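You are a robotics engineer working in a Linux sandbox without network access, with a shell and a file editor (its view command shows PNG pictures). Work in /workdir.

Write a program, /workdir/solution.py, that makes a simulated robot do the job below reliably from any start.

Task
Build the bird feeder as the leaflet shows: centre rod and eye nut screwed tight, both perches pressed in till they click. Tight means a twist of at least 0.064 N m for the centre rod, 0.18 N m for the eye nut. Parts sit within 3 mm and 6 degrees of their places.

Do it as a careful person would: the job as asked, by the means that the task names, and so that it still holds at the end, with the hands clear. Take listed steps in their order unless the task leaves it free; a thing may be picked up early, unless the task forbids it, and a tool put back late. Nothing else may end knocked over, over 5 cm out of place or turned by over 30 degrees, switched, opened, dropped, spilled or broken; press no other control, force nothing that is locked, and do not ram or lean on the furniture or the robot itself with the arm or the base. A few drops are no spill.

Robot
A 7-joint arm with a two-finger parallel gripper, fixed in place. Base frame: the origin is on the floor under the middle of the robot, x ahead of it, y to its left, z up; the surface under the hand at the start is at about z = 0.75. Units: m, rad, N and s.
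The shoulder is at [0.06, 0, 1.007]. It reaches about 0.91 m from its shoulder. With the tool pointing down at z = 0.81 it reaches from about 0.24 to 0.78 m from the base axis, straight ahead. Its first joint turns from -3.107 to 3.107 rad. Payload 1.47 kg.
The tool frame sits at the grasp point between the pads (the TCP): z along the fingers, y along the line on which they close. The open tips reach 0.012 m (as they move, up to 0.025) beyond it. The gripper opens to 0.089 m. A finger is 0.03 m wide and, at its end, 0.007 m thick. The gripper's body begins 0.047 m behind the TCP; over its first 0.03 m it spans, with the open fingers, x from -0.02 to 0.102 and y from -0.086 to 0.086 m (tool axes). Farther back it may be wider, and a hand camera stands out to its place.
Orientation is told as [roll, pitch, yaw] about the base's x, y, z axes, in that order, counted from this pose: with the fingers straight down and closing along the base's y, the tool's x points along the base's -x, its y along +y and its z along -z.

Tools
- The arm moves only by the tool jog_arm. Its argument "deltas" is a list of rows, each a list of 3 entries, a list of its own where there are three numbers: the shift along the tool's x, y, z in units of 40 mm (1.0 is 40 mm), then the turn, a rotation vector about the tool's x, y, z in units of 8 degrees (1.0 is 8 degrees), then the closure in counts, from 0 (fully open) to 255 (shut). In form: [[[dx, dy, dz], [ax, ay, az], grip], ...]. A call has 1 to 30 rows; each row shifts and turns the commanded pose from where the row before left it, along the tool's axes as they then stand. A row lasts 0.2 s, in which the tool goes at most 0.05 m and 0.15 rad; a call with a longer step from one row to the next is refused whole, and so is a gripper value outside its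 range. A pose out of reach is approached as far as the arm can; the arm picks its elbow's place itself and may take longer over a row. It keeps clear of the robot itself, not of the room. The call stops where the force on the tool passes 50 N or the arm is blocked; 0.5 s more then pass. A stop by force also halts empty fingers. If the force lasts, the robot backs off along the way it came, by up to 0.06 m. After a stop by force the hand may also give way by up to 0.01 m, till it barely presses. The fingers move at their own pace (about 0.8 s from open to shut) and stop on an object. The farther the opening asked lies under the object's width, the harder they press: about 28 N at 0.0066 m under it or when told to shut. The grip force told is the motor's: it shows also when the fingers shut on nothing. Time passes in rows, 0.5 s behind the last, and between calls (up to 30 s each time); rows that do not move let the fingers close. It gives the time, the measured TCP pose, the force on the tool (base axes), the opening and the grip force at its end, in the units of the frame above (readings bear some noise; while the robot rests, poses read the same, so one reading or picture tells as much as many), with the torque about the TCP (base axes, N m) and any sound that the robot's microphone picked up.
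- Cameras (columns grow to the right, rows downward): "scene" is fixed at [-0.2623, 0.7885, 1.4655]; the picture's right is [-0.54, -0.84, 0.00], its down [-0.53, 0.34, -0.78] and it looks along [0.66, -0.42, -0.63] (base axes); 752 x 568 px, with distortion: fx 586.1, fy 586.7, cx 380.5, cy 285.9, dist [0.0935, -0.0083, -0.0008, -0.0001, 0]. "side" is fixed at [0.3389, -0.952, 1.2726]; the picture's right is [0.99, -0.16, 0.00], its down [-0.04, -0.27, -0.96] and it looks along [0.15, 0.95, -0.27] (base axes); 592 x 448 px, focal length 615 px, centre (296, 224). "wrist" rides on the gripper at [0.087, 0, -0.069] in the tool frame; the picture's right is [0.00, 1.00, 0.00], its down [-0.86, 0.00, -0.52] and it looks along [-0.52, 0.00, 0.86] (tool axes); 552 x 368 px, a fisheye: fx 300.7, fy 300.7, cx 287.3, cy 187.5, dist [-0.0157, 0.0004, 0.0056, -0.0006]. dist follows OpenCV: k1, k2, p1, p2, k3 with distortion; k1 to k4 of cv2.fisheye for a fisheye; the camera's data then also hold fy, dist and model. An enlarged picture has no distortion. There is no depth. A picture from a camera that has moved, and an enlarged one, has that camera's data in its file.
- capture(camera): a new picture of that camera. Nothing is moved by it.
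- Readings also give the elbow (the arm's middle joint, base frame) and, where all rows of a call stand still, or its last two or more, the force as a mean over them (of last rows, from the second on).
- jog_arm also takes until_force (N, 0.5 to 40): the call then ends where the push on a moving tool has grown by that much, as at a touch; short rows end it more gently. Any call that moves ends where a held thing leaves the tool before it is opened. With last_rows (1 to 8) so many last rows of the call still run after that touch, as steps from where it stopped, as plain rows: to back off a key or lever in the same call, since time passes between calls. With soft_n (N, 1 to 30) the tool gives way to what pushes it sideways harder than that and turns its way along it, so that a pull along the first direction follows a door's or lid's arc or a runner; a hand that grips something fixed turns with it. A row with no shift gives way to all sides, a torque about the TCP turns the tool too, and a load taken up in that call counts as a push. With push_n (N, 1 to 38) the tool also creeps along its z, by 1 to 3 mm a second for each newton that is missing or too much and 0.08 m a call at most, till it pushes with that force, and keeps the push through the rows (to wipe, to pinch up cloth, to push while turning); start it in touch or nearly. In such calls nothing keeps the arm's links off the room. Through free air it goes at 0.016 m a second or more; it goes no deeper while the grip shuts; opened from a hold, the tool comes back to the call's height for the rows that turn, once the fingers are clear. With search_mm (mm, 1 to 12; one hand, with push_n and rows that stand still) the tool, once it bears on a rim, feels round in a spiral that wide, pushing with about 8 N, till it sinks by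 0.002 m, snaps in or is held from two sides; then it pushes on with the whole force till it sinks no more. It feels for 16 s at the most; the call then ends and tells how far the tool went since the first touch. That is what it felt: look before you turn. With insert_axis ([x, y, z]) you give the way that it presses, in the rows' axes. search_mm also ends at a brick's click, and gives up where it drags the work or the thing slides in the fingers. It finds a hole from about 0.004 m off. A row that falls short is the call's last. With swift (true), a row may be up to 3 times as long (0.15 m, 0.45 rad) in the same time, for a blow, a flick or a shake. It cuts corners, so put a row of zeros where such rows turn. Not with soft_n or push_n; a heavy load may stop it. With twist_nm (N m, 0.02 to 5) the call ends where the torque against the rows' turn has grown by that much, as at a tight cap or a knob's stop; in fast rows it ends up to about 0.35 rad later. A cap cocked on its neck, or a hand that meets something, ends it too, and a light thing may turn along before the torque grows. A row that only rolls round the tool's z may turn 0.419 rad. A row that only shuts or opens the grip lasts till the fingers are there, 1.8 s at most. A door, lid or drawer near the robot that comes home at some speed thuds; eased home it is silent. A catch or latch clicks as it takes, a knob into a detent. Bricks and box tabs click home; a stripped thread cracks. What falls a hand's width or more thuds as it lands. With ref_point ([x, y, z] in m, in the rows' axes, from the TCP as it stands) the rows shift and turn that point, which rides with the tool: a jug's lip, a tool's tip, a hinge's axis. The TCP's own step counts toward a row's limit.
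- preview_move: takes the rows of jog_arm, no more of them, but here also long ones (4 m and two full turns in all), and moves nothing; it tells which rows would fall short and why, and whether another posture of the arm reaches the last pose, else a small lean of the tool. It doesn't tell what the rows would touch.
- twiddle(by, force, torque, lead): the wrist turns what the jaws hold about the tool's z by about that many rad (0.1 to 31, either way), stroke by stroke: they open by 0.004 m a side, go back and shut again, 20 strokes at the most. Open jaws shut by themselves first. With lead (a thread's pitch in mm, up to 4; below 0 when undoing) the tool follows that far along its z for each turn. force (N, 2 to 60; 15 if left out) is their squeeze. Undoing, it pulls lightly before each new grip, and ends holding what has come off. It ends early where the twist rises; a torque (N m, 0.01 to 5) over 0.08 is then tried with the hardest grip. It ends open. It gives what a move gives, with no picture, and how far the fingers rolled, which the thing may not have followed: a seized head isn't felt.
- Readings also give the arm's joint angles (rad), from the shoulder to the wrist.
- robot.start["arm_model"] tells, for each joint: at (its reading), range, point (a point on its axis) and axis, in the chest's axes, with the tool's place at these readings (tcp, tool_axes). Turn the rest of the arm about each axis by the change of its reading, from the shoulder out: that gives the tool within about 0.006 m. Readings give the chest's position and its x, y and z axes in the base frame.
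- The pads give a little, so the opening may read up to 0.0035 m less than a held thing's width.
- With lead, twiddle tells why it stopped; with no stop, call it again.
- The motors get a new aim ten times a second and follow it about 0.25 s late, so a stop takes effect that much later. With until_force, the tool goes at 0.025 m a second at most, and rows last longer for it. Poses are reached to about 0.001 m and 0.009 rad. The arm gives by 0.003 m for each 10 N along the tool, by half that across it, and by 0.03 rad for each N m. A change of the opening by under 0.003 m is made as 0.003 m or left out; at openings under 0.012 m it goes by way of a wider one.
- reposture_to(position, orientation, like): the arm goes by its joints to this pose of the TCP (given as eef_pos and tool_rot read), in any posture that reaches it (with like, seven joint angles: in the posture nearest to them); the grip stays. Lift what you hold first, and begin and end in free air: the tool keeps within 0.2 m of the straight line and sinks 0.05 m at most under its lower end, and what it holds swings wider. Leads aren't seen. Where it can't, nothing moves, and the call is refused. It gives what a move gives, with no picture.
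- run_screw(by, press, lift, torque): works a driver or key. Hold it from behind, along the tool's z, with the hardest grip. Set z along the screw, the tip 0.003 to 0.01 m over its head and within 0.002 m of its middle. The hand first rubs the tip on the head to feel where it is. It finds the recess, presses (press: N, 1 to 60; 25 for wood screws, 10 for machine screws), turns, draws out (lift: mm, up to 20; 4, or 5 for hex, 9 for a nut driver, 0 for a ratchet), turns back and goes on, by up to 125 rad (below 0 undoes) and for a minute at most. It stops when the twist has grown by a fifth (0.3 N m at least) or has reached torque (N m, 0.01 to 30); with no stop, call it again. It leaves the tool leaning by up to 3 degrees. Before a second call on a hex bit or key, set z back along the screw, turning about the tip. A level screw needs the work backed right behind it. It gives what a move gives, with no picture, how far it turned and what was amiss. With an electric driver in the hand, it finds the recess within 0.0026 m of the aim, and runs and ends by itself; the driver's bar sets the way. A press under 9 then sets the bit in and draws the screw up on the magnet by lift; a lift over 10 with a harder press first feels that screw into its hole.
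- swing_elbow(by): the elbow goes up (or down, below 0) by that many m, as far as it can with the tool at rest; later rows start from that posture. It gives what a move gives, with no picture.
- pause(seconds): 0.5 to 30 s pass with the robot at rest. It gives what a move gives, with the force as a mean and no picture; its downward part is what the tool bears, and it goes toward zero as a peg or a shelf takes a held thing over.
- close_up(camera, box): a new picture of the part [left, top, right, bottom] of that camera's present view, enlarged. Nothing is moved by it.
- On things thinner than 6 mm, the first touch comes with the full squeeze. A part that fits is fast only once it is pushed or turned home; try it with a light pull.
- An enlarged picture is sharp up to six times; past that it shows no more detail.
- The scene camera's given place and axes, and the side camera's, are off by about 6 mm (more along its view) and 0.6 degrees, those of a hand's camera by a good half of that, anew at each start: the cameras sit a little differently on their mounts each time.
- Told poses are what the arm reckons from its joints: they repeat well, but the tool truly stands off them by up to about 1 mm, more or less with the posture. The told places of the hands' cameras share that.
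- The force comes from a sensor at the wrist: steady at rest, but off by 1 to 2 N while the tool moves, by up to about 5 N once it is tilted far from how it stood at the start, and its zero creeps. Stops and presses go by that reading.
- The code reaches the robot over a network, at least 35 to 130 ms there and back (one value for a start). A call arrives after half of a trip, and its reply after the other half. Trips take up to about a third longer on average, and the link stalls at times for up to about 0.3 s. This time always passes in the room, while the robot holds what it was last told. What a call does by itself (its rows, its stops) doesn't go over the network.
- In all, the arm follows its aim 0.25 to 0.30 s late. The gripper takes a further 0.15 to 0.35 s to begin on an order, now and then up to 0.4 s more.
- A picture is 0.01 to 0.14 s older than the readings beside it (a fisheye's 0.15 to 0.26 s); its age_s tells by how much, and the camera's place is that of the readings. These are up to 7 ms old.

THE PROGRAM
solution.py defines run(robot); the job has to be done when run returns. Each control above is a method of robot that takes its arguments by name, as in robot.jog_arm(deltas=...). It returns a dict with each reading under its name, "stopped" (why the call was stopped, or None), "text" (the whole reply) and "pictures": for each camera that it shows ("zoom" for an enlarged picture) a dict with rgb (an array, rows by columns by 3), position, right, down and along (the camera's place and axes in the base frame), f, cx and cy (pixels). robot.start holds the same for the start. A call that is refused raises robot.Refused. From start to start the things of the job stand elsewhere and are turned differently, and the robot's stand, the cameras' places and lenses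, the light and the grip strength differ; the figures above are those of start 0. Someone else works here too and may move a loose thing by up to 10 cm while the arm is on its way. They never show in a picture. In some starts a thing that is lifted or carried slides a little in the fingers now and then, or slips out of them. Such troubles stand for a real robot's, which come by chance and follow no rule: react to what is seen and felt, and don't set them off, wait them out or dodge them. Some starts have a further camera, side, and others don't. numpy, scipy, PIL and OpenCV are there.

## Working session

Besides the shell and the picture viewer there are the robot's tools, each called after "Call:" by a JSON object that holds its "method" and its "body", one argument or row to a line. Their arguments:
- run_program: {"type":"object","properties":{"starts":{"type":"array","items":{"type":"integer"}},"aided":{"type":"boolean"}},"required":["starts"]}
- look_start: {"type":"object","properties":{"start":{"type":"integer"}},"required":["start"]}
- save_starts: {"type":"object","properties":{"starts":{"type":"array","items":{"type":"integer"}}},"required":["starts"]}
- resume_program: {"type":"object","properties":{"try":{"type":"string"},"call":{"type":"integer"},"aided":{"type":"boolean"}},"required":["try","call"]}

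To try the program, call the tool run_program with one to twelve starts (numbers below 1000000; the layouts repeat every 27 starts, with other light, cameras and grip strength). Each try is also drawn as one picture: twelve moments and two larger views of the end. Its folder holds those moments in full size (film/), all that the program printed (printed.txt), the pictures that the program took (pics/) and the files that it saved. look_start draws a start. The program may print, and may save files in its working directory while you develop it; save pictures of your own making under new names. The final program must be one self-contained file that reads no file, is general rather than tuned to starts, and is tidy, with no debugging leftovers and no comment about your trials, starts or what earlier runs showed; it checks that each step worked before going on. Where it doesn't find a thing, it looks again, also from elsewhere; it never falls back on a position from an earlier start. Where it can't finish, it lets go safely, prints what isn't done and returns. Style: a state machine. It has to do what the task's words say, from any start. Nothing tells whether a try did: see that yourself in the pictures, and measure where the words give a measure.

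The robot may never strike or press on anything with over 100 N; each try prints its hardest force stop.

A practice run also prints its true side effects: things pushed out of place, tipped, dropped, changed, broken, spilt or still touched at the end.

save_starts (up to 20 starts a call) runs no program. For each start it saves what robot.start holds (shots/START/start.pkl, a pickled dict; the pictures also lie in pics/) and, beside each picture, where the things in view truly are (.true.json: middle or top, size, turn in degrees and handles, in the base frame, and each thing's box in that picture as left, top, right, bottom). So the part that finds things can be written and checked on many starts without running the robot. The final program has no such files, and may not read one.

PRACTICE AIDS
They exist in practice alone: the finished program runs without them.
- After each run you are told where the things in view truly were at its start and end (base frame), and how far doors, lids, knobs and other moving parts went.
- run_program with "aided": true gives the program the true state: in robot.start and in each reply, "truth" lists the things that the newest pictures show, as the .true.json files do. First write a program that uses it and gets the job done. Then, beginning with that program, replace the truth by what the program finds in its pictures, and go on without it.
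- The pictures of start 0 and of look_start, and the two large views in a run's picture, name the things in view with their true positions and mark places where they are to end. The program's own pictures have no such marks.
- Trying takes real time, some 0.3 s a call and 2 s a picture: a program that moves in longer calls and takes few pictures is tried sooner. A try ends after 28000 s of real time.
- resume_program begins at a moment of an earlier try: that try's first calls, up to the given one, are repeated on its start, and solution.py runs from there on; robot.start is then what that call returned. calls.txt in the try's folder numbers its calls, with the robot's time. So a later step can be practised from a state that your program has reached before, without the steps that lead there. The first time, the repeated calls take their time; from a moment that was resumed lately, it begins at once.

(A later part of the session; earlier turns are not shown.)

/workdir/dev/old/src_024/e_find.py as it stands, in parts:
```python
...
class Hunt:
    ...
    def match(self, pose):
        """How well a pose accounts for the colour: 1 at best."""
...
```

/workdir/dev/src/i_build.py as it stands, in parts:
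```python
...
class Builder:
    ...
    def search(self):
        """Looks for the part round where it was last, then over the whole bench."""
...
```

```bash
cd /workdir/dev && cat src/d_arm.py; cat mk.py
```

```text
# ----------------------------------------------------------------------------------------------
# The arm
# ----------------------------------------------------------------------------------------------
class Setback(Exception):
    """A step did not go as planned."""


class Lost(Setback):
    """A part is not where it was thought to be."""


class Short(Setback):
    """The arm has fallen short of its aim, without touching anything."""


class Refusal(Setback):
    """The robot has refused a call, and nothing has moved."""


class Kinematics:
    """The arm's joint model, for telling which poses it reaches and how the wrist has to turn."""

    def __init__(self, start):
        model = start["arm_model"]
        chest = shift(np.array(start["chest position"]) * 1000)
        chest[:3, :3] = np.array(start["chest axes"]).T
        self.zero = np.array(model["at"])
        self.low, self.high = np.array(model["range"]).T
        self.points = apply(chest, np.array(model["point"]) * 1000)
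        self.axes = np.array([unit(chest[:3, :3] @ axis) for axis in model["axis"]])
        self.tool = chest @ frame(np.array(model["tcp"]) * 1000, *model["tool_axes"][1:])

    def forward(self, joints):
        """The tool's pose, and how it moves with each joint."""
        pose = np.eye(4)
        points, axes = np.empty((2, 7, 3))
        for k in range(7):
            points[k], axes[k] = apply(pose, self.points[k]), pose[:3, :3] @ self.axes[k]
            step = turn(self.axes[k] * (joints[k] - self.zero[k]))
            step[:3, 3] = self.points[k] - step[:3, :3] @ self.points[k]
            pose = pose @ step
        pose = pose @ self.tool
        return pose, np.vstack([np.cross(axes, pose[:3, 3] - points).T / 300, axes.T])

    def solve(self, pose, seed=None):
        """Joint angles with the elbow up that reach the pose with room to spare, or None."""
        if seed is None:
            bearing = heading(pose[:3, 3] - 250 * pose[:3, 2] - self.points[0])
            seed = np.array([bearing, 0.4, 0, 1.5, 0, 1.1, 0])
            seed[6] = rotation_vector(inverse(self.forward(seed)[0]) @ pose)[2]
        joints = np.array(seed, float)
        moving = [0, 1, 3, 4, 5, 6]
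        for _ in range(30):
            now, slopes = self.forward(joints)
            error = np.concatenate([(pose - now)[:3, 3] / 300, cv2.Rodrigues(pose[:3, :3] @ now[:3, :3].T)[0][:, 0]])
            if np.linalg.norm(error) < 1e-3:
                joints[6] = (joints[6] + np.pi) % (2 * np.pi) - np.pi
                roomy = (joints > self.low + 0.1).all() and (joints < self.high - 0.1).all()
                return joints if roomy and joints[3] > 0.6 and abs(joints[4]) < 2.0 else None
            slopes = slopes[:, moving]
            step = np.linalg.solve(slopes.T @ slopes + 1e-3 * np.eye(6), slopes.T @ error)
            joints[moving] += step * min(1.0, 0.5 / np.abs(step).max())
        return None


class Arm:
    """Moves the tool to poses and keeps the newest readings."""

    ROW_SHIFT, ROW_TURN, ROWS = 40.0, rad(8), 30

    def __init__(self, robot):
        self.robot = robot
        self.reply = robot.start
        self.kinematics = Kinematics(robot.start)
        self.aim = self.pose
        self.closure = 0
        self.still = True
        self.snapped = False

    @property
    def pose(self):
        pose = shift(np.array(self.reply["eef_pos"]) * 1000)
        pose[:3, :3] = Rotation.from_euler("xyz", self.reply["tool_rot"]).as_matrix()
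        return pose @ DOWN

    @property
    def gap(self):
        return self.reply["finger_gap"] * 1000

    @property
    def force(self):
        return np.array(self.reply.get("mean force", self.reply["wrist_force"]))

    @property
    def twist(self):
        return np.array(self.reply["moment"]) @ self.pose[:3, 2]

    @property
    def joints(self):
        return np.array(self.reply["joint angles"])

    def body(self):
        """The upper arm, the forearm and the hand, as shapes with their poses."""
        shoulder, elbow = self.kinematics.points[0], np.array(self.reply["elbow"]) * 1000
        links = Shape().cylinder(shoulder, elbow, 65).cylinder(elbow, apply(self.pose, -290 * Z), 70)
        return [(links, np.eye(4)), (hand_shape(round(self.gap)), self.pose)]

    def call(self, control, **arguments):
        try:
            self.reply = getattr(self.robot, control)(**arguments)
        except self.robot.Refused as refusal:
            raise Refusal(f"{control} was refused: {refusal}") from refusal
        heard = " ".join(line for line in self.reply["text"].splitlines() if line.startswith("heard"))
        self.snapped |= "snap" in heard or "click" in heard
        if heard: trace(heard)
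        if "left the tool" in (self.reply["stopped"] or ""):
            self.aim, self.still = self.pose, False
            raise Lost("it slipped out of the fingers")
        return self.reply["stopped"]

    def follow(self, waypoints, step=35.0, swing=0.13, **options):
        """Goes straight from waypoint to waypoint. Returns why it stopped early, or None."""
        path = steps([self.aim, *waypoints], step, swing)
        for first in range(0, len(path) - 1, self.ROWS):
            piece = path[first:first + self.ROWS + 1]
            moves = [difference(a, b) for a, b in itertools.pairwise(piece)]
            rows = [[(move[:3] / self.ROW_SHIFT).tolist(), (move[3:] / self.ROW_TURN).tolist(), self.closure]
                    for move in moves]
            stopped = self.call("jog_arm", deltas=rows, **options)
            self.aim = piece[-1]
            self.still = apart(piece[-2], piece[-1])[0] + 100 * apart(piece[-2], piece[-1])[1] < 0.1
            if stopped:
                self.aim = self.nearest_on(piece)
                return stopped
        return None

    def nearest_on(self, path):
        """Where on a path that was cut short the commanded pose has stayed."""
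        pose = self.pose
        poses = [between(a, b, share) for a, b in itertools.pairwise(path) for share in np.linspace(0, 1, 21)]
        nearest = min(poses, key=lambda other: np.dot(apart(pose, other), (1, 100)))
        return nearest if np.dot(apart(pose, nearest), (1, 100)) < 4 else pose

    def move(self, *waypoints, step=35.0, **options):
        """Goes through free air."""
        stopped = self.follow(waypoints, step, **options)
        if stopped:
            raise Setback(f"the arm was stopped: {stopped}")
        distance, angle = apart(self.pose, self.aim)
        if distance > 1.5 or angle > 0.014:
            self.aim = self.pose
            if self.follow(waypoints[-1:], step, **options) or apart(self.pose, waypoints[-1])[0] > 4:
                self.aim = self.pose
                raise Short("the arm does not reach its aim")

    def over(self, pose, height, way=raised):
        """The pose so high over this one, or as high as the arm reaches."""
        while height > 0 and self.kinematics.solve(way(pose, height)) is None:
            height -= 5 if height < 40 else 15
        return way(pose, max(height, 0))

    def rise(self, height, way=raised):
        self.move(self.over(self.aim, height, way), step=6)

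    def rest(self, rows=2, **options):
        return self.follow([self.aim] * rows, **options)

    def calm(self):
        """Lets the arm come to rest, for a picture or a reading."""
        if not self.still:
            self.rest(2)

    def trim(self):
        """Takes the measured pose as the commanded one; only in free air."""
        self.calm()
        self.aim = self.pose

    def feel_for_hole(self, reach):
        """Presses down and feels round in a spiral till what is held sinks in."""
        self.call("jog_arm", deltas=[[[0, 0, 0], [0, 0, 0], self.closure]] * 3, push_n=10, search_mm=reach,
                  insert_axis=(-self.pose[2, :3]).tolist())
        self.aim = self.pose

    def set_gap(self, gap):
        self.closure = int(np.clip(round(255 * (1 - gap / WIDE_OPEN)), 0, 255))
        self.rest(1)

    def untwist(self):
        """Brings an elbow that has drifted aside back over the arm, with the tool staying where it is."""
        pose = self.aim
        while abs(self.joints[2]) > 0.4:
            twist = self.joints[2]
            seed = self.joints - np.clip(twist, -0.5, 0.5) * np.array([-1, 0, 1, 0, 0, 0, 0])
            joints = self.kinematics.solve(pose, seed)
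            if joints is None or abs(joints - self.joints).max() > 1.2:
                return
            try:
                stopped = self.call("reposture_to", position=(pose[:3, 3] / 1000).tolist(), like=joints.tolist(),
                                    orientation=Rotation.from_matrix((pose @ DOWN)[:3, :3]).as_euler("xyz").tolist())
            except Refusal:
                return
            self.aim, self.still = self.pose, False
            if stopped:
                raise Setback(f"the arm was stopped: {stopped}")
            if abs(self.joints[2]) > abs(twist) - 0.1:
                return

    def route(self, start, goal):
        """A straight way on which the tool turns as the joints allow."""
        first, last = self.kinematics.solve(start), self.kinematics.solve(goal)
        if last is None:
            raise Setback("a pose is out of reach")
        first = self.joints if first is None else first
        first[6] += 2 * np.pi * round((self.joints[6] - first[6]) / (2 * np.pi)) * (start is self.aim)
        count = int(max(apart(start, goal)[0] / 35, np.abs(last - first)[4:].max() / 0.12)) + 1
        way = []
        for share in np.arange(1, count) / count:
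            pose = self.kinematics.forward(first + share * (last - first))[0]
            pose[:3, 3] = start[:3, 3] + share * (goal - start)[:3, 3]
            way.append(pose)
        return way + [goal]


#!/usr/bin/env python
"""mk.py [--resume run:call[:state]] [--stop expr] [--start state] [extra.py ...] -> dev solution.py"""
import argparse,glob,base64,py_compile
ap=argparse.ArgumentParser(); ap.add_argument('--resume'); ap.add_argument('--stop',default=''); ap.add_argument('--start',default=''); ap.add_argument('extra',nargs='*'); a=ap.parse_args()
s=''.join(open(f).read() for f in sorted(glob.glob('/workdir/dev/src/*.py')))+open('/workdir/dev/harness.py').read()+''.join(open(f).read() for f in a.extra)
r=''
if a.resume:
    run,call,*st=a.resume.split(':'); f=sorted(glob.glob(f'/workdir/runs/{run}/ck_{int(call):04d}_{st[0] if st else "*"}.bin')); print(f); r=base64.b64encode(open(f[0],'rb').read()).decode()
open('/workdir/solution.py','w').write(s+f'\nSTOP={a.stop!r}\nSTART={a.start!r}\nRESUME={r!r}\n'); py_compile.compile('/workdir/solution.py',doraise=True)
```

```bash
cd /workdir/dev && cat harness.py | head -120; cat rp.py; ls ../runs/042_start5411 | grep -v ^ck_
```

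```text
# ---------------- development harness ----------------
import base64, io, pickle, zlib, os, traceback
np.set_printoptions(suppress=True, linewidth=200, precision=2)
DEV = {"calls": 0, "n": 0, "robot": None, "log": None, "b": None}
def deg6(d): return (np.array(d) * [1, 1, 1, 57.3, 57.3, 57.3]).round(2)
def trace(*a):
    f = lambda x: f"{x:.2f}" if isinstance(x, (float, np.floating)) else x
    if DEV["log"] is None: DEV["log"] = open("trace.txt", "w")
    print("   ", *map(f, a), file=DEV["log"], flush=True)
def show(views, shape, pose, others=()):
    for v in views:
        im = v.rgb.copy()
        for u in Probes(shape, pose, v, others, 2).pixels: cv2.circle(im, tuple(int(round(a * 8)) for a in u), 7, (0, 255, 255), -1, cv2.LINE_AA, 3)
        DEV["n"] += 1; cv2.imwrite(f"show_{DEV['calls']:04d}_{DEV['n']:03d}.jpg", im[..., ::-1])
ALWAYS = False
def true_at(b, pose):
    """true middle of the part less the believed one, in board axes, counted from the true floor"""
    if "truth" not in DEV: return ""
    c = apply(pose, b.part.shape.centre)
    word = {"first gable wall": "gable", "second gable wall": "gable", "first trough board": "trough", "second trough board": "trough"}.get(b.part.name, b.part.name.split()[-1])
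    ts = [t for t in DEV["truth"] if word in t["name"]]; fl = [t for t in DEV["truth"] if "floor" in t["name"]]
    if not ts or not fl: return "no truth"
    t = min(ts, key=lambda t: np.linalg.norm(np.array(t["centre"]) * 1000 - c))
    off = np.array(fl[0]["centre"]) * 1000 - apply(b.bench.board, (0, 0, 16))
    return f"TRUE {((np.array(t['centre']) * 1000 - off - c) @ b.bench.board[:3, :3]).round(1)} tilt {t.get('tilt')}/{np.degrees(angle_between(pose[:3, 2], Z)):.0f}"
class Proxy:
    def __init__(s, robot): s._r = robot; s.start = robot.start; s.Refused = robot.Refused
    def __getattr__(s, name):
        def call(**k):
            DEV["calls"] += 1
            r = getattr(s._r, name)(**k)
            if "truth" in r and "pictures" in r and r["pictures"]: DEV["truth"] = r["truth"] + [t for t in DEV.get("truth", []) if not any(u["name"] == t["name"] for u in r["truth"])]
            with open("replies.txt", "a") as f: print(DEV["calls"], name, {a: b for a, b in k.items() if a != "deltas"}, len(k.get("deltas", [])), r["text"][:1500].replace("\n", " | "), file=f)
            return r
        return call
def _named():
    g = globals(); d = {}
    for n, v in list(g.items()):
        if isinstance(v, (Kind, Shape)): d[n] = v
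        if isinstance(v, Kind): d[n + ".shape"] = v.shape
    d["robot"] = DEV["robot"]; return d
class P(pickle.Pickler):
    def persistent_id(s, o):
        if isinstance(o, type) and o.__name__ in globals() and globals()[o.__name__] is o: return "class:" + o.__name__
        return s.ids.get(id(o))
class U(pickle.Unpickler):
    def persistent_load(s, k): return globals()[k[6:]] if k.startswith("class:") else _named()[k]
View.__getstate__ = lambda s: {k: v for k, v in s.__dict__.items() if k not in ("smooth", "tones")}
def _set(s, d):
    s.__dict__.update(d); s.smooth = cv2.GaussianBlur(s.rgb.astype(np.float32), (0, 0), 0.8); s.tones = np.log(s.smooth + 25)
View.__setstate__ = _set
def dump(o):
    f = io.BytesIO(); p = P(f); p.ids = {id(v): k for k, v in _named().items()}; p.dump(o); return zlib.compress(f.getvalue(), 1)
Builder.pushes = 0; Bench.drift = np.eye(4); Part.sway = 3.0; Part.visited = []
def load(data): return U(io.BytesIO(zlib.decompress(data))).load()
def on_state(b, state):
    name = state.__name__; part = b.part.name if b.part else ""
    trace(f"[{DEV['calls']}] t={b.arm.reply['clock']:.0f} {name} {part}")
    b.truth = DEV.get("truth")
    open(f"ck_{DEV['calls']:04d}_{name}.bin", "wb").write(dump((b, name, DEV["calls"])))
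    if STOP and eval(STOP): raise SystemExit
def run(robot):
    DEV["robot"] = Proxy(robot)
    if RESUME:
        b, name, DEV["calls"] = load(base64.b64decode(RESUME)); state = getattr(b, START or name)
        for part, fresh in zip(b.bench.parts, kit()): part.rim, part.release = fresh.rim, fresh.release
        if "patch" in globals(): patch(b)
    else:
        b = Builder(DEV["robot"]); state = b.find_board
    try:
        b.work(state)
    except SystemExit: pass
    except Exception: trace(traceback.format_exc()[-1200:]); print("CRASH")
    trace("end", b.arm.reply["clock"])
"""rp.py run first last : compact replies"""
import sys,glob,re
d=sorted(glob.glob(f'/workdir/runs/{sys.argv[1]}*'))[0]; a,b=int(sys.argv[2]),int(sys.argv[3])
for l in open(d+'/replies.txt'):
    n=int(l.split()[0])
    if a<=n<=b and ('close_up' not in l[:20] and 'capture' not in l[:20]):
        g=lambda k:(re.search(k+r': (\[.*?\]|[^|]*)',l) or [0,''])[1].strip()
        st=re.search(r'(stopped[^|]*|heard[^|]*)',l)
        print(n,l.split(' clock')[0].split(' ',1)[1][:50].replace('jog_arm ',''),'t',g('clock'),g('eef_pos'),'F',g('mean force') or g('wrist_force'),'M',g('moment'),'gap',g('finger_gap'),st[1][:60] if st else '')
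calls.txt
film
film.png
pics
printed.txt
replies.txt
show_0058_001.jpg
show_0058_002.jpg
show_0063_003.jpg
show_0144_004.jpg
show_0144_005.jpg
show_0144_006.jpg
show_0153_007.jpg
show_0153_008.jpg
show_0158_009.jpg
show_0186_010.jpg
show_0186_011.jpg
show_0186_012.jpg
show_0193_013.jpg
show_0193_014.jpg
show_0197_015.jpg
show_0227_016.jpg
show_0227_017.jpg
show_0227_018.jpg
show_0234_019.jpg
show_0234_020.jpg
show_0238_021.jpg
show_0267_022.jpg
show_0267_023.jpg
show_0267_024.jpg
show_0275_025.jpg
show_0275_026.jpg
show_0279_027.jpg
show_0286_028.jpg
show_0286_029.jpg
show_0286_030.jpg
show_0312_031.jpg
show_0312_032.jpg
show_0312_033.jpg
show_0320_034.jpg
show_0320_035.jpg
show_0323_036.jpg
show_0357_037.jpg
show_0357_038.jpg
show_0357_039.jpg
show_0363_040.jpg
show_0363_041.jpg
show_0368_042.jpg
show_0375_043.jpg
show_0375_044.jpg
show_0375_045.jpg
show_0402_046.jpg
show_0402_047.jpg
show_0402_048.jpg
show_0412_049.jpg
show_0412_050.jpg
show_0417_051.jpg
show_0447_052.jpg
show_0447_053.jpg
show_0447_054.jpg
show_0452_055.jpg
show_0521_056.jpg
show_0521_057.jpg
show_0521_058.jpg
show_0527_059.jpg
show_0585_060.jpg
show_0585_061.jpg
show_0585_062.jpg
show_0685_063.jpg
show_0685_064.jpg
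show_0685_065.jpg
show_0699_066.jpg
show_0699_067.jpg
show_0699_068.jpg
show_0704_069.jpg
show_0874_070.jpg
show_0874_071.jpg
show_0874_072.jpg
show_0879_073.jpg
show_0934_074.jpg
show_0934_075.jpg
show_0934_076.jpg
show_0939_077.jpg
show_0946_078.jpg
show_0946_079.jpg
show_0946_080.jpg
show_0955_081.jpg
show_0955_082.jpg
show_0955_083.jpg
show_0961_084.jpg
show_0961_085.jpg
show_0961_086.jpg
show_0969_087.jpg
show_0969_088.jpg
show_0969_089.jpg
show_0996_090.jpg
show_0996_091.jpg
show_0996_092.jpg
show_1005_093.jpg
show_1005_094.jpg
show_1010_095.jpg
show_1039_096.jpg
show_1039_097.jpg
show_1039_098.jpg
show_1048_099.jpg
show_1048_100.jpg
show_1054_101.jpg
show_1082_102.jpg
show_1082_103.jpg
show_1090_104.jpg
show_1118_105.jpg
show_1118_106.jpg
show_1118_107.jpg
show_1124_108.jpg
show_1124_109.jpg
show_1129_110.jpg
show_1163_111.jpg
show_1163_112.jpg
show_1163_113.jpg
show_1170_114.jpg
show_1170_115.jpg
show_1175_116.jpg
show_1207_117.jpg
show_1207_118.jpg
show_1207_119.jpg
show_1213_120.jpg
show_1213_121.jpg
show_1218_122.jpg
show_1252_123.jpg
show_1252_124.jpg
show_1252_125.jpg
show_1260_126.jpg
show_1260_127.jpg
show_1265_128.jpg
show_1291_129.jpg
show_1291_130.jpg
show_1291_131.jpg
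show_1299_132.jpg
show_1299_133.jpg
show_1304_134.jpg
show_1331_135.jpg
show_1331_136.jpg
show_1337_137.jpg
show_1363_138.jpg
show_1363_139.jpg
show_1368_140.jpg
show_1498_141.jpg
show_1498_142.jpg
show_1498_143.jpg
solution.py
trace.txt
```

```bash
cd /workdir/runs/042_start5411 && python3 - <<'EOF'
import re,collections
import numpy as np
rows=[]
kinds=collections.Counter()
for l in open('replies.txt'):
    n=int(l.split()[0])
    m=re.search(r'wrist_force: \[(.*?)\]',l)
    if m:
        f=np.array(eval(m[1])); rows.append((np.linalg.norm(f),n))
    parts=l.split(' | ')
    for p in parts:
        k=re.sub(r'[-\d.]+','#',p.strip())[:90]
        if not re.match(r'(#|clock|eef|tool_rot|wrist_f|moment|finger|grip_f|joint|elbow|chest|mean)',k): kinds[k]+=1
print(sorted(rows)[-10:])
for k,v in kinds.most_common(40): print(v,k)
EOF
sed -n 1p replies.txt | cut -c1-900; cat printed.txt | tail -40
```

```text
[(np.float64(4.207136793592526), 1482), (np.float64(4.219004621945797), 1485), (np.float64(4.242640687119285), 1395), (np.float64(4.446346815083142), 1425), (np.float64(4.5661800227323495), 1484), (np.float64(4.570557952810575), 1391), (np.float64(5.0477717856495845), 1387), (np.float64(5.399073994677235), 778), (np.float64(5.452522352086234), 1417), (np.float64(7.581556568409946), 1027)]
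214 stops so far: #, the hardest at # N
131 stopped in row #: the force on the tool changed by as much as was asked; the commanded pos
3 stopped in row #: the held thing left the tool; the commanded pose is now the measured one
2 stopped in row #: the torque grew by the amount asked; the commanded pose is now the measu
2 heard: snap
1 heard: thud
1 stopped in row #: the force on the tool passed its limit at # N (the readings are from aft
1 jog_arm {} 10 clock: 3.9 | eef_pos: [0.3221, 0.3234, 0.9979] | tool_rot: [-0.004, 0.004, -0.026] | wrist_force: [0.1, 0.0, -0.1] | moment: [0.0, 0.03, 0.0] | finger_gap: 0.0888 | grip_force: 0.1 | joint angles: [1.77, -0.284, -0.798, 2.15, -0.216, 1.206, -2.044] | elbow: [0.106, -0.0391, 1.298] | joints allow a turn about the tool's z of: [5.236, -1.745] | chest position: [-0.0001, -0.0002, 1.0069] | chest axes: [[1.0, 0.0, 0.0], [0.0, 1.0, 0.0], [0.0, 0.0, 1.0]]
Centre rod: tight at 0.16 N m.
First pane: the walls lean apart.
First trough board: it slipped out of the fingers.
First trough board: it slipped out of the fingers.
First trough board: it does not find the slot.
First trough board: it does not find the slot.
First trough board: it does not find the slot.
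First trough board: it does not find the slot.
First trough board: it does not find the slot.
First trough board: it does not find the slot.
First trough board: it is not where it was.
First seed cup: it slipped out of the fingers.
First perch: it has clicked.
Second perch: it has clicked.
Eye nut: tight at 0.35 N m.
The bird feeder is built.
```

```bash
cd /workdir/runs/042_start5411 && grep -n "passed its limit" replies.txt | cut -c1-700; N=$(grep "passed its limit" replies.txt | cut -d' ' -f1); cd ../../dev; python3 rp.py 042_start5411 $((N-6)) $((N+4)); grep -n "^    \[" ../runs/042_start5411/trace.txt | awk -v n=$N -F'[][]' '$2>n-60 && $2<n+20'
```

```text
1242:1242 jog_arm {'until_force': 12} 20 clock: 2058.1 | eef_pos: [0.3365, 0.2545, 0.8208] | tool_rot: [-0.002, 0.354, -2.354] | wrist_force: [-0.5, -0.5, -0.7] | moment: [0.05, 0.08, 0.05] | finger_gap: 0.0 | grip_force: 22.2 | joint angles: [0.539, -0.161, 0.284, 2.857, 0.38, 0.089, -0.332] | elbow: [0.055, 0.0139, 1.304] | joints allow a turn about the tool's z of: [4.014, -3.84] | chest position: [-0.0001, -0.0002, 1.0069] | chest axes: [[1.0, 0.0, 0.0001], [0.0, 1.0, 0.0], [-0.0001, 0.0, 1.0]] | heard: snap | stops so far: 1, the hardest at 50 N | stopped in row 18: the force on the tool passed its limit at 50 N (the readings are from after the stop); the commanded pose is now the measu
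1236 {} 1 t 2044.5 [0.3393, 0.2569, 0.8137] F [1.35, 1.11, -1.52] M [-0.07, 0.08, 0.02] gap 0.0127 
1237 {} 5 t 2046.4 [0.336, 0.2526, 0.8437] F [0.7, 0.5, -2.4] M [-0.03, 0.05, 0.01] gap 0.0127 
1238 {} 1 t 2048.0 [0.3362, 0.2526, 0.8437] F [0.54, 0.54, -2.44] M [0.0, 0.03, 0.01] gap 0.0 
1239 {} 15 t 2051.8 [0.3357, 0.2526, 0.8908] F [1.2, 0.6, -3.0] M [0.03, 0.06, 0.03] gap 0.0 
1240 {} 2 t 2052.9 [0.3361, 0.2525, 0.8378] F [1.1, 0.7, -2.6] M [0.0, 0.06, 0.03] gap 0.0 
1241 {} 2 t 2053.9 [0.3359, 0.2524, 0.8381] F [1.03, 0.56, -2.59] M [0.0, 0.08, 0.03] gap 0.0 
1242 {'until_force': 12} 20 t 2058.1 [0.3365, 0.2545, 0.8208] F [-0.5, -0.5, -0.7] M [0.05, 0.08, 0.05] gap 0.0 heard: snap 
1243 {} 5 t 2059.8 [0.3362, 0.2549, 0.8501] F [1.0, 0.6, -2.8] M [0.02, 0.04, 0.03] gap 0.0 
1244 {} 1 t 2060.7 [0.3362, 0.2526, 0.8512] F [0.9, 0.6, -3.1] M [0.03, 0.01, 0.02] gap 0.0 
1245 {} 1 t 2062.6 [0.3362, 0.2526, 0.8511] F [0.78, 0.76, -2.86] M [0.0, 0.0, 0.01] gap 0.0888 
1246 {} 30 t 2069.4 [0.242, 0.2498, 0.95] F [1.1, 1.1, -2.5] M [-0.15, 0.08, -0.03] gap 0.0888 
559:    [1185] t=1977 line_up first perch
562:    [1190] t=1979 lower first perch
564:    [1191] t=1981 release first perch
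565:    [1193] t=1984 press first perch
569:    [1201] t=2002 check first perch
572:    [1207] t=2007 choose first perch
573:    [1207] t=2007 locate second perch
576:    [1213] t=2016 take second perch
580:    [1220] t=2029 lift second perch
582:    [1225] t=2031 carry second perch
583:    [1229] t=2039 line_up second perch
586:    [1234] t=2040 lower second perch
588:    [1235] t=2043 release second perch
589:    [1237] t=2046 press second perch
592:    [1245] t=2063 check second perch
595:    [1252] t=2072 choose second perch
596:    [1252] t=2072 locate roof
599:    [1260] t=2093 take roof
```

```bash
cd /workdir/dev && sed -n 1,330p /tmp/final.py
```

```text
"""Builds the bird feeder of the leaflet with one arm, a hand camera and a wrist force sensor.

Lengths are in mm and poses are 4 x 4 matrices; only the class Arm speaks the robot's units.
"""
import collections
import contextlib
import functools
import itertools

import cv2
import numpy as np
from scipy.ndimage import gaussian_filter1d
from scipy.optimize import least_squares
from scipy.spatial import ConvexHull
from scipy.spatial.distance import cdist
from scipy.spatial.transform import Rotation

# ----------------------------------------------------------------------------------------------
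# Geometry
# ----------------------------------------------------------------------------------------------
X, Y, Z = np.eye(3)
rad = np.radians
CHANCE = np.random.default_rng(0)


def unit(vector):
    return np.asarray(vector, float) / (np.linalg.norm(vector) + 1e-12)


def shift(x, y=None, z=None):
    pose = np.eye(4)
    pose[:3, 3] = x if y is None else (x, y, z)
    return pose


def turn(rotation_vector):
    pose = np.eye(4)
    pose[:3, :3] = cv2.Rodrigues(np.asarray(rotation_vector, float))[0]
    return pose


def frame(origin, y_axis, z_axis):
    """The pose with this origin and z axis whose y axis is nearest to y_axis."""
    pose = shift(origin)
    z_axis = unit(z_axis)
    x_axis = unit(np.cross(y_axis, z_axis))
    pose[:3, :3] = np.column_stack([x_axis, np.cross(z_axis, x_axis), z_axis])
    return pose


def motion(six):
    """A small motion from three shifts and a rotation vector."""
    return shift(six[:3]) @ turn(six[3:])


def inverse(pose):
    result = np.eye(4)
    result[:3, :3] = pose[:3, :3].T
    result[:3, 3] = -pose[:3, :3].T @ pose[:3, 3]
    return result


def apply(pose, points):
    return np.asarray(points, float) @ pose[:3, :3].T + pose[:3, 3]


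def rotation_vector(pose):
    return Rotation.from_matrix(pose[:3, :3]).as_rotvec()


def difference(a, b):
    """The motion, as six numbers in a's axes, that takes pose a to pose b."""
    step = inverse(a) @ b
    return np.concatenate([step[:3, 3], rotation_vector(step)])


def apart(a, b):
    """The distance and the angle between two poses."""
    six = difference(a, b)
    return np.linalg.norm(six[:3]), np.linalg.norm(six[3:])


def between(a, b, share):
    return a @ motion(difference(a, b) * share)


def steps(waypoints, length, angle):
    """The poses along straight lines through the waypoints, no farther apart than this length and angle."""
    path = [waypoints[0]]
    for start, goal in itertools.pairwise(waypoints):
        count = max(1, int(np.ceil(max(np.divide(apart(start, goal), (length, angle))) - 1e-6)))
        path += [between(start, goal, (k + 1) / count) for k in range(count)]
    return path


def raised(pose, height):
    return shift(0, 0, height) @ pose


def backed(tool, distance):
    """A tool's pose drawn back along its pads, as steeply upward as they allow."""
    return shift(distance * unit(Z - tool[2, 1] * tool[:3, 1])) @ tool


def heading(vector):
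    return np.arctan2(vector[1], vector[0])


def pointing(azimuth, slant):
    """The direction that is so far off straight down, towards an azimuth."""
    return np.array([np.cos(azimuth) * np.sin(slant), np.sin(azimuth) * np.sin(slant), -np.cos(slant)])


def about(point, rotation_vector):
    """A turn about a point."""
    return shift(point) @ turn(rotation_vector) @ shift(-np.asarray(point, float))


def angle_between(a, b):
    return np.arccos(np.clip(unit(a) @ unit(b), -1, 1))


def ring(centre, radius, axis=Z, count=24):
    angles = np.arange(count) * 2 * np.pi / count
    axes = frame(centre, Y if abs(axis[1]) < 0.9 else X, axis)
    return apply(axes, np.column_stack([np.cos(angles), np.sin(angles), 0 * angles]) * radius)


def rectangle(x, y, z, length, width):
    signs = np.array([(-1, -1, 0), (1, -1, 0), (1, 1, 0), (-1, 1, 0)])
    return signs * (length / 2, width / 2, 0) + (x, y, z)


def ball(centre, radius):
    return np.concatenate([ring(centre, radius, axis, 8) for axis in (X, Y, Z)])


def along_lines(counts):
    """For points spread along lines, so many on each: the index of each point's line, and its share of the way."""
    counts = np.clip(counts, 1, 150).astype(int)
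    shares = np.concatenate([(np.arange(count) + 0.5) / count for count in counts])
    return np.repeat(np.arange(len(counts)), counts), shares[:, None]


def spread_evenly(weights, count):
    """So many indices, each standing for an equal share of the weights."""
    sums = np.cumsum(weights, dtype=float)
    return np.searchsorted(sums, (np.arange(count) + 0.5) / count * sums[-1])


def turned(turns, vectors):
    """Each vector after its own rotation matrix."""
    return (turns @ vectors[..., None])[..., 0]


def random_turns(sizes):
    """Rotation matrices, from rotation vectors that scatter by these sizes."""
    return Rotation.from_rotvec(CHANCE.normal(size=sizes.shape) * sizes).as_matrix()


def within(points, low, high, margin):
    margin = max(margin, 0)
    return points[((points > low - margin) & (points < high + margin)).all(1)]


class Solid:
    """A convex body."""

    def __init__(self, corners):
        hull = ConvexHull(corners)
        self.corners = hull.points[hull.vertices]
        planes = np.unique(hull.equations.round(5), axis=0)
        self.normals, self.offsets = planes[:, :3], planes[:, 3]
        self.low, self.high = self.corners.min(0), self.corners.max(0)
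        self.centre = (self.low + self.high) / 2
        self.radius = np.linalg.norm(self.corners - self.centre, axis=1).max()
        self.edges = [hull.points[np.delete(face, k)]
                      for index, face in enumerate(hull.simplices) for k, other in enumerate(hull.neighbors[index])
                      if index < other and hull.equations[index, :3] @ hull.equations[other, :3] < 0.9999]

    def distance(self, points):
        """A lower bound of the distance of points, negative inside."""
        return (points @ self.normals.T + self.offsets).max(1)

    def entry(self, eye, points, skin):
        """At which share of the way from the eye to each point the body, grown by skin, is met; else at 1."""
        start = self.normals @ eye + self.offsets - skin
        slope = (points - eye) @ self.normals.T
        cut = -start / np.where(np.abs(slope) < 1e-9, 1e-9, slope)
        enter = np.where(slope <= -1e-9, cut, 0).max(1)
        leave = np.minimum(np.where(slope > -1e-9, cut, 1).min(1), 1)
        return np.where(enter < leave, enter, 1)


class Shape:
    """A rigid thing: convex solids, and the straight and round outlines that a camera sees."""

    def __init__(self):
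        self.solids, self.lines, self.tubes = [], [], []

    def loop(self, points):
        self.lines += list(zip(points, np.roll(points, -1, axis=0)))
        return self

    def hull(self, *corners):
        self.solids.append(Solid(np.concatenate(corners)))
        return self

    def prism(self, outline, sweep, drawn=True):
        outline = np.asarray(outline, float)
        if drawn:
            self.loop(outline).loop(outline + sweep)
            self.lines += list(zip(outline, outline + sweep))
        return self.hull(outline, outline + sweep)

    def box(self, x, y, z, length, width, height, drawn=True):
        return self.prism(rectangle(x, y, z, length, width), height * Z, drawn)

    def cylinder(self, a, b, radius, ends=True):
        a, b = np.asarray(a, float), np.asarray(b, float)
        self.tubes.append((a, b, radius))
        if ends:
            self.loop(ring(a, radius, unit(b - a), 32)).loop(ring(b, radius, unit(b - a), 32))
        return self.prism(ring(a, radius, unit(b - a), 16 if radius > 5 else 8), b - a, drawn=False)

    def corners(self):
        return np.concatenate([solid.corners for solid in self.solids])

    def bounds(self):
        return self.corners.min(0), self.corners.max(0)

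    @property
    def centre(self):
        return np.mean(self.bounds, axis=0)

    @property
    def radius(self):
        return np.linalg.norm(np.ptp(self.bounds, axis=0)) / 2

    def cloud(self):
        """Points along the edges of the solids."""
        return np.concatenate([np.linspace(a, b, int(np.linalg.norm(b - a) / 2.5) + 2)
                               for solid in self.solids for a, b in solid.edges])

    def distance(self, points, limit):
        """The least distance of the points, counted up to the limit."""
        points = within(points, *self.bounds, limit)
        for solid in self.solids if len(points) else ():
            near = within(points, solid.low, solid.high, limit)
            if len(near):
                limit = min(limit, solid.distance(near).min())
        return limit

    def room(self, other, pose, limit):
        """The distance to another shape that stands at this pose, counted up to the limit."""
        corners = apply(pose, other.corners)
        if (corners.min(0) > self.bounds[1] + limit).any() or (corners.max(0) < self.bounds[0] - limit).any():
            return limit
        limit = self.distance(apply(pose, other.cloud), limit)
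        return other.distance(apply(inverse(pose), self.cloud), limit) if limit > 0 else limit

    def entry(self, eye, points, skin=0.0):
        shares = np.ones(len(points))
        rays = points - eye
        rays /= np.linalg.norm(rays, axis=1, keepdims=True)
        for solid in self.solids:
            way = solid.centre - eye
            near = way @ way - (rays @ way) ** 2 < (solid.radius + 2 * abs(skin)) ** 2
            if near.any():
                shares[near] = np.minimum(shares[near], solid.entry(eye, points[near], skin))
        return shares

    def outline(self, eye):
        """The lines of the shape with the flanks of its tubes, as seen from the eye."""
        lines = list(self.lines)
        for a, b, radius in self.tubes:
            axis = unit(b - a)
            out = eye - a - axis * ((eye - a) @ axis)
            lean = min(radius / (np.linalg.norm(out) + 1e-9), 1.0)
            if lean < 0.8:
                for side in (-1, 1):
                    flank = lean * unit(out) + side * np.sqrt(1 - lean ** 2) * np.cross(axis, unit(out))
                    lines.append((a + radius * flank, b + radius * flank))
        return np.array(lines, float)


def first_hit(things, eye, points, skin=0.0):
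    """At which share of the way from the eye to each point the first of these shapes, in their poses, is met."""
    shares = np.ones(len(points))
    for shape, pose in things:
        back = inverse(pose)
        shares = np.minimum(shares, shape.entry(apply(back, eye), apply(back, points), skin))
    return shares


# ----------------------------------------------------------------------------------------------
# The kit and the gripper. The board's frame lies on its top, under the middle of the feeder floor;
# x points to the rack of the trough boards. A part's frame lies in the middle of its foot.
# ----------------------------------------------------------------------------------------------
FLOOR_TOP = 18.0
TABLE_TOP = -12.0
TABLE_EDGE = -204.0
GROOVE_LIP = 97.8
WIDE_OPEN = 88.8
SIDES = (-1, 1)
DOWN = turn(np.pi * Y)
HALF_TURN = turn(np.pi * Z)
PADS = shift(10 * Z)


def floor_shape():
    shape = Shape().box(0, 0, 0, 240, 190, FLOOR_TOP, drawn=False)
    shape.loop(rectangle(0, 0, FLOOR_TOP, 240.6, 190.6)).loop(rectangle(0, 0, FLOOR_TOP, 88.4, 36.4))
    for side in SIDES:
        shape.loop(rectangle(side * 56, 0, FLOOR_TOP, 12.4, 60.4))
        shape.loop(rectangle(0, side * 59, FLOOR_TOP, 124.4, 6.4))
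        shape.loop(ring((side * 94, 0, FLOOR_TOP), 17.2, count=36))
    return shape


def fittings_shape():
    """The racks, rests, pegs and fences on the board, and the clips on the floor."""
    shape = Shape().box(-295, -10, 0, 106, 75, 15.3).box(-295, 103, 0, 122, 58, 13.5).box(300, -115, 0, 138, 58, 11)
    shape.box(-175, 40, 0, 5, 5, 8, drawn=False).box(-175, -105, 0, 5, 5, 15, drawn=False)
    for side in SIDES:
        shape.loop(rectangle(-295 + side * 40, -10, 15.3, 12.9, 60.8))
        shape.loop(rectangle(-295, 103 + side * 20, 13.5, 109.5, 4))
```

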